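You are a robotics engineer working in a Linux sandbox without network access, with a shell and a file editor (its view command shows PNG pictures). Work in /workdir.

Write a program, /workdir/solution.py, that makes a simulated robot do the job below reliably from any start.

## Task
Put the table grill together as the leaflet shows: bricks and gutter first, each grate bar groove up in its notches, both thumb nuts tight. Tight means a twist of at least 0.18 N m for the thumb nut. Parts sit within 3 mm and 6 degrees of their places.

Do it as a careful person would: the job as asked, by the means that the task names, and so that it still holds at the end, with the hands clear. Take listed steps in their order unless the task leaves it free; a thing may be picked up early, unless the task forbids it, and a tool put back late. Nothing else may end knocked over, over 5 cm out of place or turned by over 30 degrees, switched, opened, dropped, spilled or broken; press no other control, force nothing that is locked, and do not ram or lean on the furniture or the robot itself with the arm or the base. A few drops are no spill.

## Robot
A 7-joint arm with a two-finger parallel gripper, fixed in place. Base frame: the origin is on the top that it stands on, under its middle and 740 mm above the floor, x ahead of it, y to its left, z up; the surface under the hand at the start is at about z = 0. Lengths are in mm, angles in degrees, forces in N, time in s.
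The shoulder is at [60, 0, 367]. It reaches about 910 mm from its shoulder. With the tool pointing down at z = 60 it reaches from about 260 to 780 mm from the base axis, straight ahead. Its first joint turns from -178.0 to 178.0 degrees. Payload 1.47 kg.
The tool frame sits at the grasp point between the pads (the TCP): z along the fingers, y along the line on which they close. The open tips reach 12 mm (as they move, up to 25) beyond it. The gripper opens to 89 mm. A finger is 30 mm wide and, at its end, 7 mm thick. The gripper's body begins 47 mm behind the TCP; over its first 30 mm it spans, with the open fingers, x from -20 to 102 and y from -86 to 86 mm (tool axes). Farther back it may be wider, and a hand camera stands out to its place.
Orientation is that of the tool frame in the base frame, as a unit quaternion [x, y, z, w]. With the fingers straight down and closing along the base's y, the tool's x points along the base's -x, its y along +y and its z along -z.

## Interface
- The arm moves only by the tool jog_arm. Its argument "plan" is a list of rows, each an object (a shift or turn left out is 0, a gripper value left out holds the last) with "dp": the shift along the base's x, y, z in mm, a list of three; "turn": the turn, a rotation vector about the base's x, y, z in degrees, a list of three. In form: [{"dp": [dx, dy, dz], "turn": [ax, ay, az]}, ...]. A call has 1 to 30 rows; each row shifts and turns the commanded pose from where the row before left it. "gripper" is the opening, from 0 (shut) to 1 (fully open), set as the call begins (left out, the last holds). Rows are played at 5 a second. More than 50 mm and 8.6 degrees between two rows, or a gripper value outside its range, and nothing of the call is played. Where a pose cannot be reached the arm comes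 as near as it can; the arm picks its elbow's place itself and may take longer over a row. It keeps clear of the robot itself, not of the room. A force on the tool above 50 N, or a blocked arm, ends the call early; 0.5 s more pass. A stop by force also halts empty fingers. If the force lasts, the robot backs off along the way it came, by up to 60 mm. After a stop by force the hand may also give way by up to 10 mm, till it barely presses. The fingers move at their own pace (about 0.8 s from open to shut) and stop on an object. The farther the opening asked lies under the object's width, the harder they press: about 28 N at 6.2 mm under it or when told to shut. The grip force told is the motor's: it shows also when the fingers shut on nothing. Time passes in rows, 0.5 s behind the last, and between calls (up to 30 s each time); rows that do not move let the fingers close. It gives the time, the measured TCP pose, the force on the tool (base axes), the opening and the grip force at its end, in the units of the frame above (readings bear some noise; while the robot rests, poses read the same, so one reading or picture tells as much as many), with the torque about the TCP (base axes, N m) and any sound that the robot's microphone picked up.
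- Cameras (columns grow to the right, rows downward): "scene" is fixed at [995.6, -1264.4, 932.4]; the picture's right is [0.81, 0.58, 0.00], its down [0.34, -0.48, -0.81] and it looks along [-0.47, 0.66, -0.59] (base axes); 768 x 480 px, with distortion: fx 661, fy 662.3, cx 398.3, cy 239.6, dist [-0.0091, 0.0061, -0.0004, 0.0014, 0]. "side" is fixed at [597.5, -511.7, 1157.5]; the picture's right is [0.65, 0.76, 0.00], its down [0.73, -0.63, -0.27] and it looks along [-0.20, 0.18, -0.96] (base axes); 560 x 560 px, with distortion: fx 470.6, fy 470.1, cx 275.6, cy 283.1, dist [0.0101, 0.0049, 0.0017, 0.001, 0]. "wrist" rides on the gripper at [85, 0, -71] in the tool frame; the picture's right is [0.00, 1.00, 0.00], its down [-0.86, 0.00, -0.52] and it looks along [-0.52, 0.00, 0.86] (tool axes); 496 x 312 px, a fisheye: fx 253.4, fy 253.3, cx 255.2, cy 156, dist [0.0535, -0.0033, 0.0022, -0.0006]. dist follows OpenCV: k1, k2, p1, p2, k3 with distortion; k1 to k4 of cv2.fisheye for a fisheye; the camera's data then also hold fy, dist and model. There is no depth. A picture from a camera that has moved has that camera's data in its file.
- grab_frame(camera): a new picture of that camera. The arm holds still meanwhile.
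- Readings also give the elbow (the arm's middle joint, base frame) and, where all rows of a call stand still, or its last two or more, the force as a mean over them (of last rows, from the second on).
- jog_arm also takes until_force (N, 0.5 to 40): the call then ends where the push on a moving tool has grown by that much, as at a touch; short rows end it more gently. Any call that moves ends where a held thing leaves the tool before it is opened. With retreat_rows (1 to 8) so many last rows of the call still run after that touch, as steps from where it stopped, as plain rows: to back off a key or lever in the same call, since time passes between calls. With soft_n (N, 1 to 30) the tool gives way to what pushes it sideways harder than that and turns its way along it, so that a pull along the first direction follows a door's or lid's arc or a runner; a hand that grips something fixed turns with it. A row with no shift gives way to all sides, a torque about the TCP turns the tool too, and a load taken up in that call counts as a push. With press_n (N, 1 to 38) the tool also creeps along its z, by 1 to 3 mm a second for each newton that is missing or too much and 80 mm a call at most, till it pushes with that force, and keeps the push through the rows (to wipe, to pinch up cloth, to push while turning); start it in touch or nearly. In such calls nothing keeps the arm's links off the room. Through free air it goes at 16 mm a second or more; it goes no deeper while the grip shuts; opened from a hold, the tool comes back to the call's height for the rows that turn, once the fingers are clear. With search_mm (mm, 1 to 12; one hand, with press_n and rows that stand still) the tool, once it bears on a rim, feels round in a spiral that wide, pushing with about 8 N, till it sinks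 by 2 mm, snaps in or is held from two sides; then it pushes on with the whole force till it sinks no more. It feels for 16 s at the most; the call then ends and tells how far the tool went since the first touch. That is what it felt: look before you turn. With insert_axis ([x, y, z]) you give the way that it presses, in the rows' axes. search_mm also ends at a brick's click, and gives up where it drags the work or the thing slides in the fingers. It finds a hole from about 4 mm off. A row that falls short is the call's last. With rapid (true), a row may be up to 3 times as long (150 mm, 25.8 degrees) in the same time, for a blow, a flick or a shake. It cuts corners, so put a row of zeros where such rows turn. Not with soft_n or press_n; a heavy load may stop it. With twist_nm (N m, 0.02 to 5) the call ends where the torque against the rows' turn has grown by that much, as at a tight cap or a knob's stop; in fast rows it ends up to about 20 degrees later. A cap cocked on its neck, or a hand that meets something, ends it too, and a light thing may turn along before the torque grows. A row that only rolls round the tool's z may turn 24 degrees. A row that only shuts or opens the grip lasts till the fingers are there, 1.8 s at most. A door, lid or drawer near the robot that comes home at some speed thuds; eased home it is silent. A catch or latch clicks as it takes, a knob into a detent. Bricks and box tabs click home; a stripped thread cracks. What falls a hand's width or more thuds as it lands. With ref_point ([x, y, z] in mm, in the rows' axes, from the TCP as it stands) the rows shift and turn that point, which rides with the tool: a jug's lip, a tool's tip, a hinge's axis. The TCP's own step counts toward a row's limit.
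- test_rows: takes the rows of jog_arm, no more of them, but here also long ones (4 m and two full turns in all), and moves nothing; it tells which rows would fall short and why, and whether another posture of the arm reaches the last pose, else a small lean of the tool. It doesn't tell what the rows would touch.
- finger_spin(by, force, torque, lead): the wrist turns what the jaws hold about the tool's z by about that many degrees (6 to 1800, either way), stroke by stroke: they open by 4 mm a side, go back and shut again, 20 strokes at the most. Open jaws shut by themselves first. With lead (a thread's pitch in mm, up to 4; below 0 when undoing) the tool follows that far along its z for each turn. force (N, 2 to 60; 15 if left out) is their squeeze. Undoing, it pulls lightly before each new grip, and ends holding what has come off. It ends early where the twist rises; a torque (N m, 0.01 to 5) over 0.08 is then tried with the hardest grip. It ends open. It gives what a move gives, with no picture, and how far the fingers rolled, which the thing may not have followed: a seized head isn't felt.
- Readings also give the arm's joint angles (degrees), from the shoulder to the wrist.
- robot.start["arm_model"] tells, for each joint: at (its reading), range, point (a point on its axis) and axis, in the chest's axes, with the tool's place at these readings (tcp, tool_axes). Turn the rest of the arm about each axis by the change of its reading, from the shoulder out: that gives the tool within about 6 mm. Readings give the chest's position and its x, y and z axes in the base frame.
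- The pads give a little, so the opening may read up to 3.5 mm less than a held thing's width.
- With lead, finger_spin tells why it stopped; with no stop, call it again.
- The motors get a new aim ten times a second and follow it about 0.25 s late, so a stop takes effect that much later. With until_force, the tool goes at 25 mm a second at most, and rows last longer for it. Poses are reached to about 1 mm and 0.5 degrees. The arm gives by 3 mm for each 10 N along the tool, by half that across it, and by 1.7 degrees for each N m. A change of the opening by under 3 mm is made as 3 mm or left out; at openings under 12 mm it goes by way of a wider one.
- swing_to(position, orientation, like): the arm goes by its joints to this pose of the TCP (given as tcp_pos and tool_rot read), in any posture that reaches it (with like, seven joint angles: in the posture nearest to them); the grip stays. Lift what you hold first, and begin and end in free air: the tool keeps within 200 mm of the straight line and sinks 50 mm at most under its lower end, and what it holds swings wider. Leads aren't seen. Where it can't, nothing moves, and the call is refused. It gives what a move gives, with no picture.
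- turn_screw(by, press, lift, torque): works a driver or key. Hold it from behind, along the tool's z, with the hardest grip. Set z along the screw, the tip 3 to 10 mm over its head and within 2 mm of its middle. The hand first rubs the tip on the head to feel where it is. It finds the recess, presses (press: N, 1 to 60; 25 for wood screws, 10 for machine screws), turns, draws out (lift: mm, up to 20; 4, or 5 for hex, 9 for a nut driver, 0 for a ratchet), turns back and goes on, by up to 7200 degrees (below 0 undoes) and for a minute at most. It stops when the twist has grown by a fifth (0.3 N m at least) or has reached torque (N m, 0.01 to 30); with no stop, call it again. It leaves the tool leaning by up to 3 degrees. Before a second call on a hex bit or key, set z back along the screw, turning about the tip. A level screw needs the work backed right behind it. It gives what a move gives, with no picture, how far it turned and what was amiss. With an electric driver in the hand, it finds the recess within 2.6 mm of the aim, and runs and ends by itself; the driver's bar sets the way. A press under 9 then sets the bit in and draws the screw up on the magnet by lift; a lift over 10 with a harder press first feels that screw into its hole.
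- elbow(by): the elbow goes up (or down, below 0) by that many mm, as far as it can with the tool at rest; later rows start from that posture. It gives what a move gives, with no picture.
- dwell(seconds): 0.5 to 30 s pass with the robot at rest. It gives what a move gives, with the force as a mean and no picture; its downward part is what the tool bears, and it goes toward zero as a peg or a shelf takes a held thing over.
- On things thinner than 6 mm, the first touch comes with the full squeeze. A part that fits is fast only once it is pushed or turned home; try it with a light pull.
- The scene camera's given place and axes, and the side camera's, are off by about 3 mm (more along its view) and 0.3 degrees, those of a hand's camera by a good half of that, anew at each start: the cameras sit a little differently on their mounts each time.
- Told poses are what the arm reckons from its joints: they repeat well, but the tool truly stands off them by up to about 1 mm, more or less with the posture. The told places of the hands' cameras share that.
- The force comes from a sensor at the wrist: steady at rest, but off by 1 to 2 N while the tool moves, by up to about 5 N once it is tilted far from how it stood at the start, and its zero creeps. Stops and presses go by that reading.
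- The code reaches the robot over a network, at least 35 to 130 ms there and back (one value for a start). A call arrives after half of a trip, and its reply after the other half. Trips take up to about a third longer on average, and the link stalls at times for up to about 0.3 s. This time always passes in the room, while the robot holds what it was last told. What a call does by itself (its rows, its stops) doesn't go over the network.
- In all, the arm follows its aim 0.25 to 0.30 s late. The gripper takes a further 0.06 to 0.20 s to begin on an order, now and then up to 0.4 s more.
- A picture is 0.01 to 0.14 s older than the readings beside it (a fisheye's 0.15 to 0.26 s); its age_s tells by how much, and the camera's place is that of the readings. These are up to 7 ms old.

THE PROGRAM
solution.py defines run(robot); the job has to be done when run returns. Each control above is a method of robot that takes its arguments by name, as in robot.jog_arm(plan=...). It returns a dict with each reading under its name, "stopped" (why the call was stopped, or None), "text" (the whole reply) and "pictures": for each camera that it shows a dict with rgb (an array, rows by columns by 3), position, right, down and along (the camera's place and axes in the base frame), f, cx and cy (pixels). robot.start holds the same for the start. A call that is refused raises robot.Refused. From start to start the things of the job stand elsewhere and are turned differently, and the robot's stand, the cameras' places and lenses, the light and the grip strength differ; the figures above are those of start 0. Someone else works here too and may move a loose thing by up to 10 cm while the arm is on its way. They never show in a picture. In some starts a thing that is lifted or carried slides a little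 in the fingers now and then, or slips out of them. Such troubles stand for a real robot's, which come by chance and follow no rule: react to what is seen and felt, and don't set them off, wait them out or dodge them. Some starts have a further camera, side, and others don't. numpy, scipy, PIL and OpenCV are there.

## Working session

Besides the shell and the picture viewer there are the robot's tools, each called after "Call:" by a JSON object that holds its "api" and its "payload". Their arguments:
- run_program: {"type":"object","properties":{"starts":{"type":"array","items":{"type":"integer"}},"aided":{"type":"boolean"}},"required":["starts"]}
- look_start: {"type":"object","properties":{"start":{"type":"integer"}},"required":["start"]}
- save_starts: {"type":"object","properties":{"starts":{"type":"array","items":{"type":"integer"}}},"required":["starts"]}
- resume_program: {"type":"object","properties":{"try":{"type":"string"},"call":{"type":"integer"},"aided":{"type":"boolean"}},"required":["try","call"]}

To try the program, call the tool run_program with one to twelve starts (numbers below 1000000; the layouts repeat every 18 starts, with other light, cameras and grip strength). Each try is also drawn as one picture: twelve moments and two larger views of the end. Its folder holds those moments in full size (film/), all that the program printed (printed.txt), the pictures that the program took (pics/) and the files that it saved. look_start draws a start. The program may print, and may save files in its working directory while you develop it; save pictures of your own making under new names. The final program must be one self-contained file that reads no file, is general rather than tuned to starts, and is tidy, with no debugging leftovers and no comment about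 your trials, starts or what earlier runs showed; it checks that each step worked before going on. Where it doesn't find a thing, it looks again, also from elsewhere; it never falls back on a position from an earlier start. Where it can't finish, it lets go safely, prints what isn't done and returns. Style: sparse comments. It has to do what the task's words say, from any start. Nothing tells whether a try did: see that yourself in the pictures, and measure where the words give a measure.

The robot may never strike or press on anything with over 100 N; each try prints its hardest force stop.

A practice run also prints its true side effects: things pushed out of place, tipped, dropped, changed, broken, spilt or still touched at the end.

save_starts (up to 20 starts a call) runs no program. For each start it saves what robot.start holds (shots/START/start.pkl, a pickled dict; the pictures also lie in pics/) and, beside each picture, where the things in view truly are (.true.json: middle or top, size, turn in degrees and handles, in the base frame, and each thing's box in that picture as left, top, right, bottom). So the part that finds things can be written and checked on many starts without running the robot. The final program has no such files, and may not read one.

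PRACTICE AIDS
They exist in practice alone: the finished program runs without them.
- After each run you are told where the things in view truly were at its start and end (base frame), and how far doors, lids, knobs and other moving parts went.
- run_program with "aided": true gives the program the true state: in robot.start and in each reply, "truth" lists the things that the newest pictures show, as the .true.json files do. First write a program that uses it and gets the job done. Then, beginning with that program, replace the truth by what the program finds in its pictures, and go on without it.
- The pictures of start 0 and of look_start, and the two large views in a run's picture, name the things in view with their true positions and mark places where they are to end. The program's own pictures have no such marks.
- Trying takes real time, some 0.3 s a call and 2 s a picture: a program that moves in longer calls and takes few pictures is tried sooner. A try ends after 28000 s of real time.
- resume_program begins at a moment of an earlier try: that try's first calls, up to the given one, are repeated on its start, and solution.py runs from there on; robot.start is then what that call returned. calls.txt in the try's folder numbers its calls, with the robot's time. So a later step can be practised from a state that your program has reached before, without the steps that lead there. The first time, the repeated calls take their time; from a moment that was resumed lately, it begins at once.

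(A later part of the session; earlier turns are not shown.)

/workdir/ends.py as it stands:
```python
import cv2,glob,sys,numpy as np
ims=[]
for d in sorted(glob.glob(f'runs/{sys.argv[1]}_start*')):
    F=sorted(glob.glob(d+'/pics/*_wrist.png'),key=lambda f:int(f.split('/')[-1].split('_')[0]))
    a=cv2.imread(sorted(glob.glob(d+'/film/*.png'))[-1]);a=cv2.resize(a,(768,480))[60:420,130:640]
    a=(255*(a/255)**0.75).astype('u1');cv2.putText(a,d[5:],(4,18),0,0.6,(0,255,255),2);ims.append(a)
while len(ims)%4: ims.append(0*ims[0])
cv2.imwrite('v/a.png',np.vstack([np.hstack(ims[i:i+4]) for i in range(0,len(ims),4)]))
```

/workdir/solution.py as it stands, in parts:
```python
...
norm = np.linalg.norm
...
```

```bash
cd /workdir; cmp solution.py runs/058_start140/solution.py && echo same; rm -f v/a.png; python ends.py 058; cat > chk.py <<'E'
import numpy as np,glob,re
T={136:([330,-292,89],[(310,-292),(308,-371),(311,-212)],(425,-293),[(375,-293),(285,-291)],(223,-290),[(329,-397),(329,-368),(330,-337),(330,-307),(331,-277),(331,-247),(331,-218),(331,-187)]),
137:([247,-364,87],[(228,-364),(223,-441),(231,-285)],(344,-369),[(292,-366),(202,-361)],(140,-357),[(241,-468),(243,-438),(244,-408),(245,-378),(248,-349),(250,-318),(252,-289),(254,-259)]),
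138:([267,-361,101],[(247,-366),(261,-442),(232,-288)],(362,-344),[(311,-353),(223,-370)],(162,-381),[(287,-465),(281,-435),(275,-406),(269,-377),(264,-347),(259,-317),(252,-288),(248,-259)]),
139:([274,-320,89],[(253,-320),(252,-398),(256,-241)],(370,-322),[(318,-321),(229,-319)],(165,-318),[(271,-425),(272,-396),(273,-365),(273,-335),(274,-305),(274,-275),(276,-245),(276,-215)]),
140:([278,-290,88],[(258,-289),(256,-368),(260,-212)],(373,-293),[(323,-292),(233,-289)],(171,-288),[(274,-395),(275,-365),(277,-335),(278,-305),(278,-275),(280,-245),(280,-215),(281,-186)]),
141:([255,-345,89],[(235,-345),(232,-423),(236,-267)],(351,-348),[(300,-347),(210,-345)],(147,-343),[(252,-450),(253,-420),(254,-391),(254,-361),(254,-331),(255,-301),(257,-272),(257,-241)]),
142:([258,-308,85],[(238,-307),(232,-385),(245,-227)],(354,-316),[(303,-311),(213,-304)],(152,-299),[(250,-412),(252,-383),(254,-353),(256,-323),(259,-293),(261,-263),(263,-233),(266,-203)]),
143:([275,-308,95],[(254,-310),(261,-388),(248,-231)],(369,-300),[(319,-304),(230,-311)],(167,-318),[(284,-413),(281,-383),(279,-352),(276,-323),(274,-293),(271,-263),(268,-233),(266,-203)]),
144:([273,-299,84],[(253,-297),(245,-375),(260,-218)],(369,-308),[(318,-303),(228,-294)],(167,-289),[(262,-403),(266,-374),(269,-344),(271,-314),(274,-284),(276,-254),(279,-224),(282,-194)]),
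145:([288,-323,92],[(267,-324),(270,-402),(265,-245)],(383,-320),[(332,-321),(242,-324)],(181,-326),[(290,-428),(290,-398),(288,-368),(287,-338),(287,-308),(286,-278),(285,-248),(285,-218)]),
146:([256,-310,85],[(235,-309),(227,-386),(243,-230)],(351,-320),[(300,-314),(211,-306)],(150,-300),[(245,-415),(248,-385),(251,-355),(254,-326),(257,-296),(259,-265),(263,-236),(266,-206)]),
147:([243,-357,86],[(223,-355),(217,-434),(229,-277)],(339,-364),[(288,-360),(198,-354)],(135,-350),[(236,-462),(238,-432),(240,-402),(243,-372),(244,-343),(246,-313),(248,-283),(250,-253)])}
N=np.array([(0,0),(-78.8,0),(78.8,0),(0,-115.9),(0,-65),(0,25),(0,87.5)]+[(u,-20) for u in range(-105,106,30)])
for s,(b,br,g,r,sh,ba) in T.items():
    a=np.radians(b[2]);R=np.array([[np.cos(a),-np.sin(a)],[np.sin(a),np.cos(a)]])
    P=(np.array([*br,g,*r,sh,*ba])-b[:2])@R-(0,20.15);e=np.linalg.norm(P-N,axis=1)
    c=''.join({'jog_arm':'J','swing_to':'S','grab_frame':'P','finger_spin':'F'}[l.split()[3]] for l in open(f'runs/058_start{s}/calls.txt') if len(l.split())>3 and l.split()[3] in('jog_arm','swing_to','grab_frame','finger_spin'))
    print(s,'max err %.1f (part %d)'%(e.max(),e.argmax()),'three-view looks at',[m.start() for m in re.finditer('J(S+JP){3}',c)],'spins',c.count('F'))
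E
python chk.py; grep -n "^BRICK\|^GUTTER\|^RAIL =\|^BAR =" -A2 solution.py | cut -c1-170
```

```text
same
136 max err 1.1 (part 8) three-view looks at [106, 118] spins 10
137 max err 1.7 (part 14) three-view looks at [] spins 11
138 max err 1.6 (part 3) three-view looks at [141] spins 10
139 max err 1.4 (part 6) three-view looks at [] spins 10
140 max err 1.9 (part 6) three-view looks at [71, 98, 112, 126, 144, 214, 261, 544, 566] spins 10
141 max err 2.2 (part 13) three-view looks at [] spins 10
142 max err 1.4 (part 7) three-view looks at [208, 237] spins 10
143 max err 1.4 (part 3) three-view looks at [437] spins 10
144 max err 1.9 (part 14) three-view looks at [] spins 10
145 max err 1.5 (part 7) three-view looks at [] spins 10
146 max err 2.2 (part 1) three-view looks at [37, 47, 76, 441] spins 10
147 max err 1.2 (part 10) three-view looks at [41, 51, 459] spins 10
472:BRICK = Kind("firebrick", block(74, 54, 22), (22,), creamy, 1.9, 0,
473-             [frame(x, 0, 29.5) for x in (0, -79.4, 79.4)], 5.5, 2.8,
474-             [Grip(54, spare, (0, 0, height), cost=(12 - spare + height - 10) / 4)
--
477:GUTTER = Kind("fat gutter", gutter(), (22,), silvery, 1.8, 0, [frame(0, -116, 46)], 12, 6,
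478-              [Grip(2.5, 10, (0, side * 11.75, 9), roll=roll, cost=abs(roll) / 3)
479-               for side in (-1, 1) for roll in (0, -5, 5)], tugs(2.5, (-45, -90, 45, 90), (-11.75, 11.75)),
--
482:RAIL = Kind("notched rail", rail(), (29, 20), golden, 1.35, 6, [frame(0, y, 64) for y in (-64.6, 25.4)], 22, 6,
483-            [Grip(72, 8, (0, 0, 21.4), yaw=90)], play=(0, 0.3, 2, 0.5, 0.1, 0.5), rescues=teeth_grips(), teeth=9)
484:BAR = Kind("grate bar", bar(), (16,), silvery, 1.6, 12, [frame(x, -20, 84, 90) for x in range(-105, 106, 30)], 9, 2.5,
485-           [Grip(16, 10, (0, 0, z), pitch=pitch, cost=pitch / 5) for z, pitch in ((8.5, 0), (10, 15), (12.5, 30))],
486-           hollows=range(-87, 88, 6),
```

View /workdir/v/a.png

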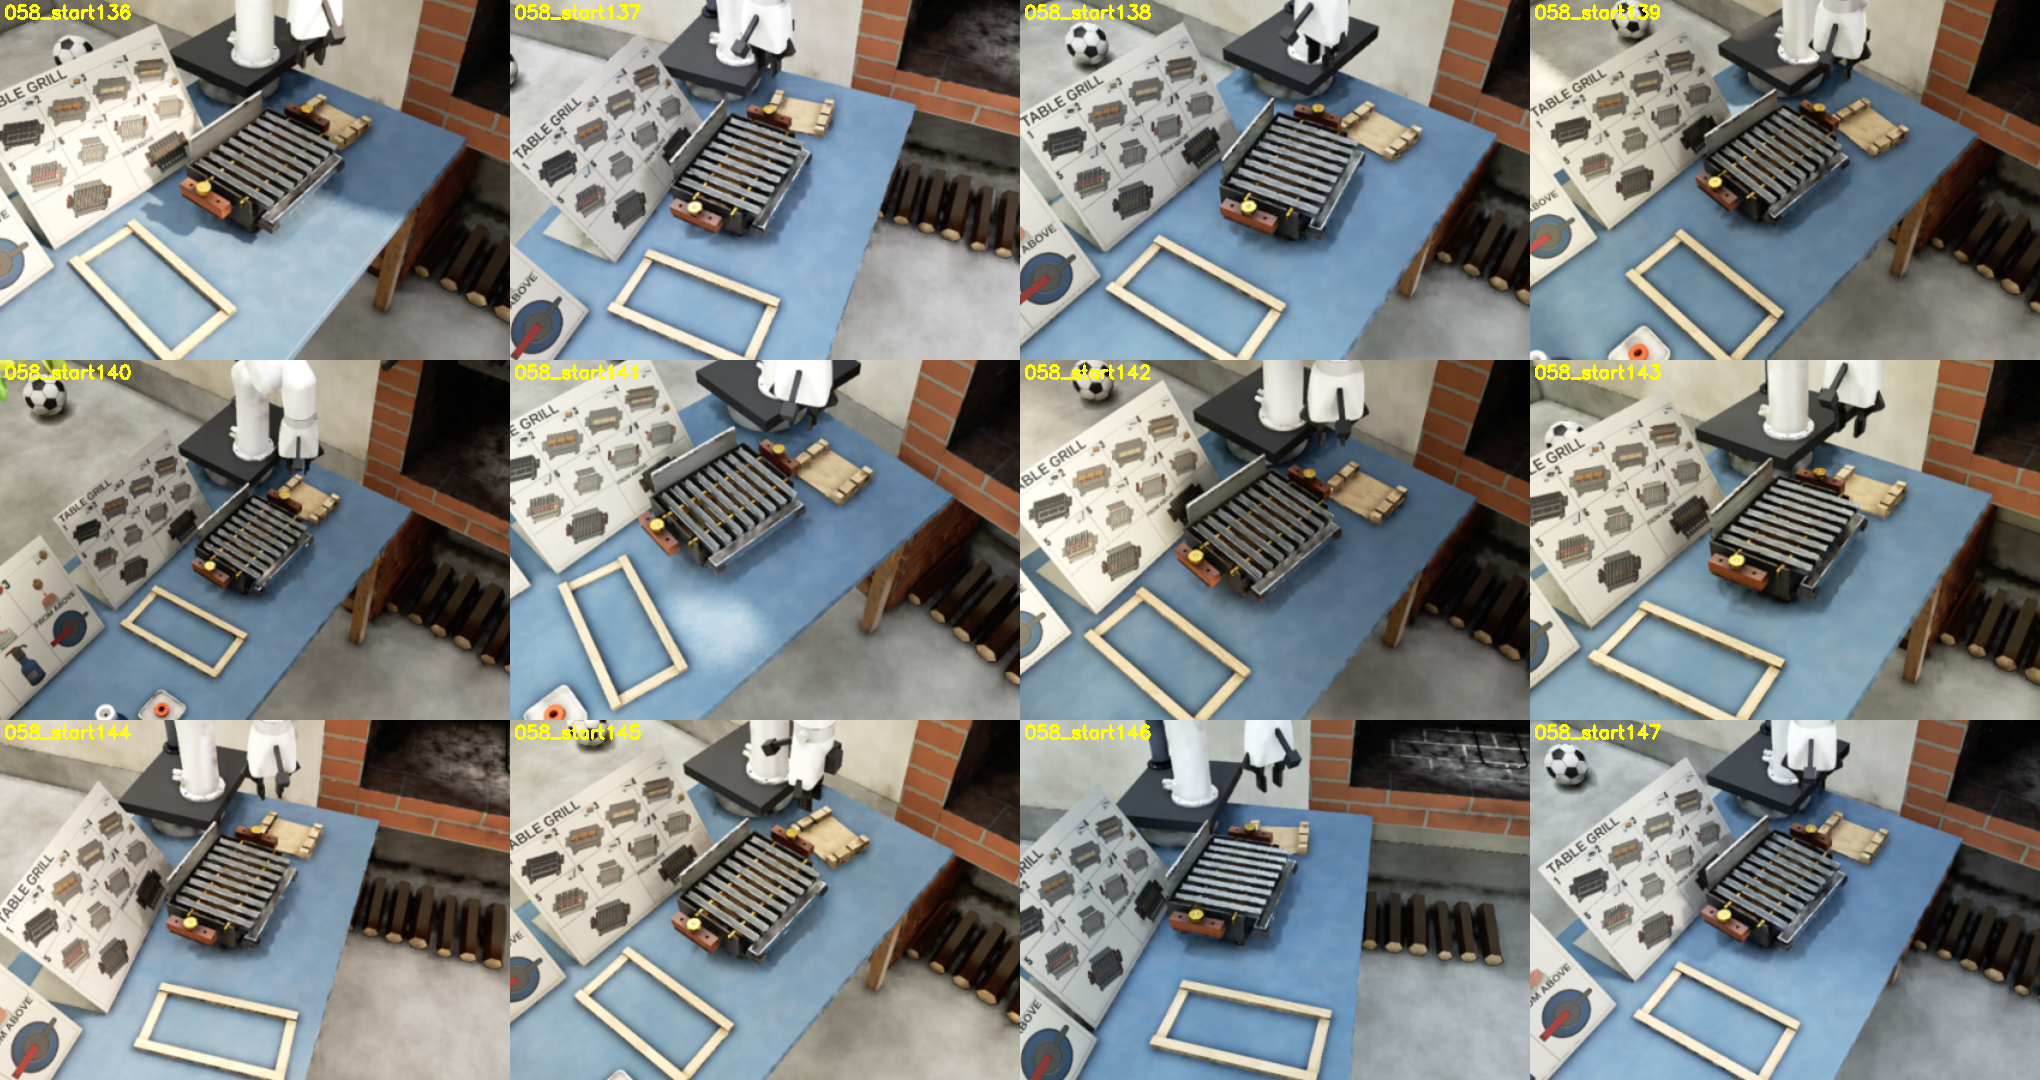

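View /workdir/runs/058_start140/film.png

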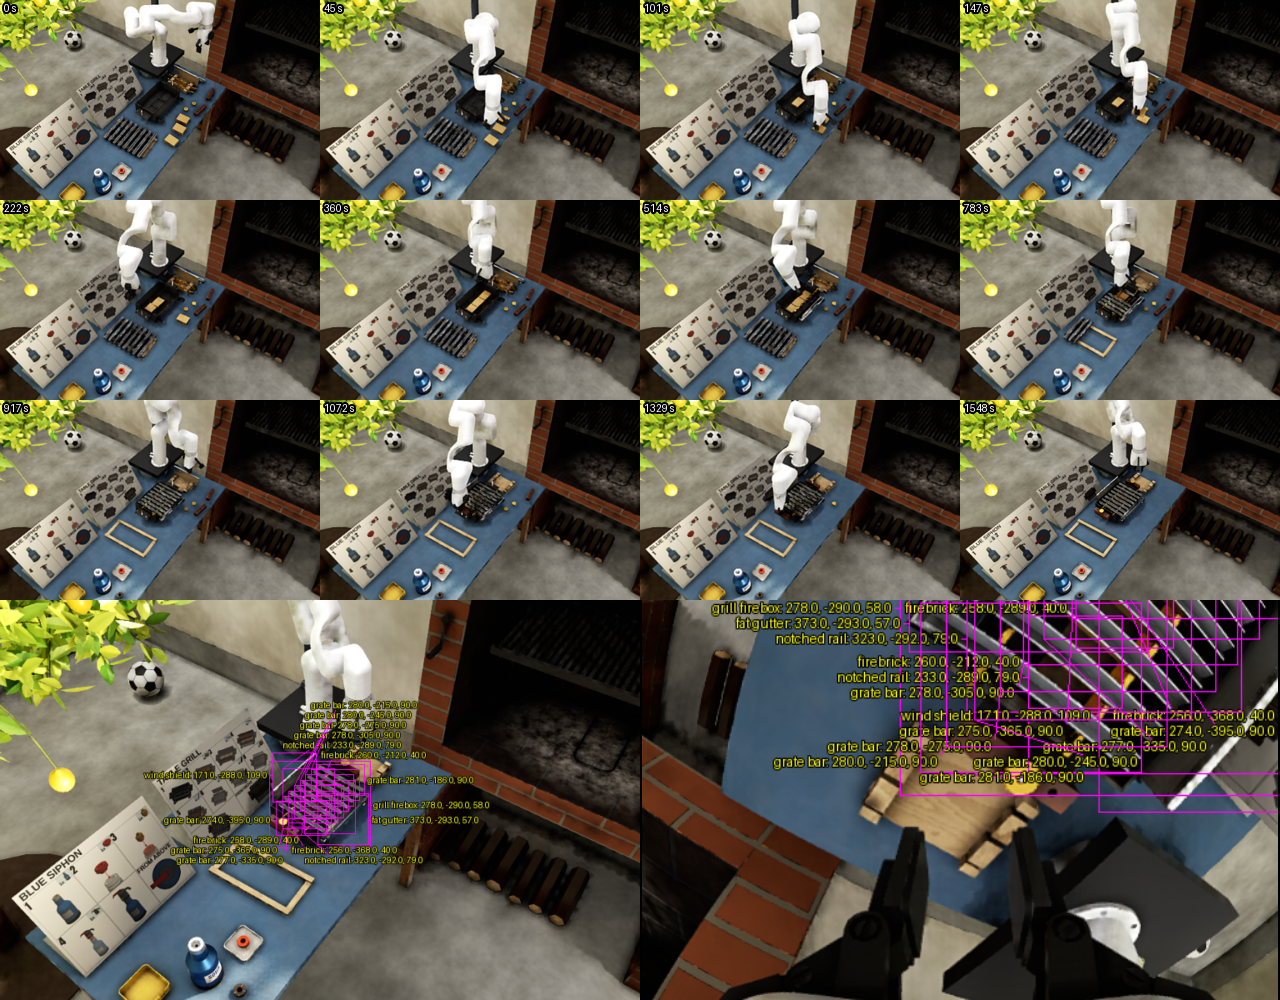

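```bash
cd /workdir && md5sum solution.py && wc -l solution.py && python3 -m py_compile solution.py && echo ok; ls -d runs/058* ; for d in runs/058*; do ls $d | tr '\n' ' '; echo; break; done; for d in runs/058*; do [ -f $d/solution.py ] && md5sum $d/solution.py; done; for d in runs/058*; do echo "== $d"; cat $d/printed.txt | tail -3; done; grep -nE "open\(|np\.load|pickle|imread|truth" solution.py
```

```text
2407b14528b5c0184170901d8962e94f  solution.py
1934 solution.py
ok
runs/058_start136
runs/058_start137
runs/058_start138
runs/058_start139
runs/058_start140
runs/058_start141
runs/058_start142
runs/058_start143
runs/058_start144
runs/058_start145
runs/058_start146
runs/058_start147
calls.txt film film.png pics printed.txt solution.py 
2407b14528b5c0184170901d8962e94f  runs/058_start136/solution.py
2407b14528b5c0184170901d8962e94f  runs/058_start137/solution.py
2407b14528b5c0184170901d8962e94f  runs/058_start138/solution.py
2407b14528b5c0184170901d8962e94f  runs/058_start139/solution.py
2407b14528b5c0184170901d8962e94f  runs/058_start140/solution.py
2407b14528b5c0184170901d8962e94f  runs/058_start141/solution.py
2407b14528b5c0184170901d8962e94f  runs/058_start142/solution.py
2407b14528b5c0184170901d8962e94f  runs/058_start143/solution.py
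2407b14528b5c0184170901d8962e94f  runs/058_start144/solution.py
2407b14528b5c0184170901d8962e94f  runs/058_start145/solution.py
2407b14528b5c0184170901d8962e94f  runs/058_start146/solution.py
2407b14528b5c0184170901d8962e94f  runs/058_start147/solution.py
== runs/058_start136
The grill is put together.
== runs/058_start137
The grill is put together.
== runs/058_start138
The grill is put together.
== runs/058_start139
The grill is put together.
== runs/058_start140
The grill is put together.
== runs/058_start141
The grill is put together.
== runs/058_start142
The grill is put together.
== runs/058_start143
The grill is put together.
== runs/058_start144
The grill is put together.
== runs/058_start145
The grill is put together.
== runs/058_start146
The grill is put together.
== runs/058_start147
The grill is put together.
```

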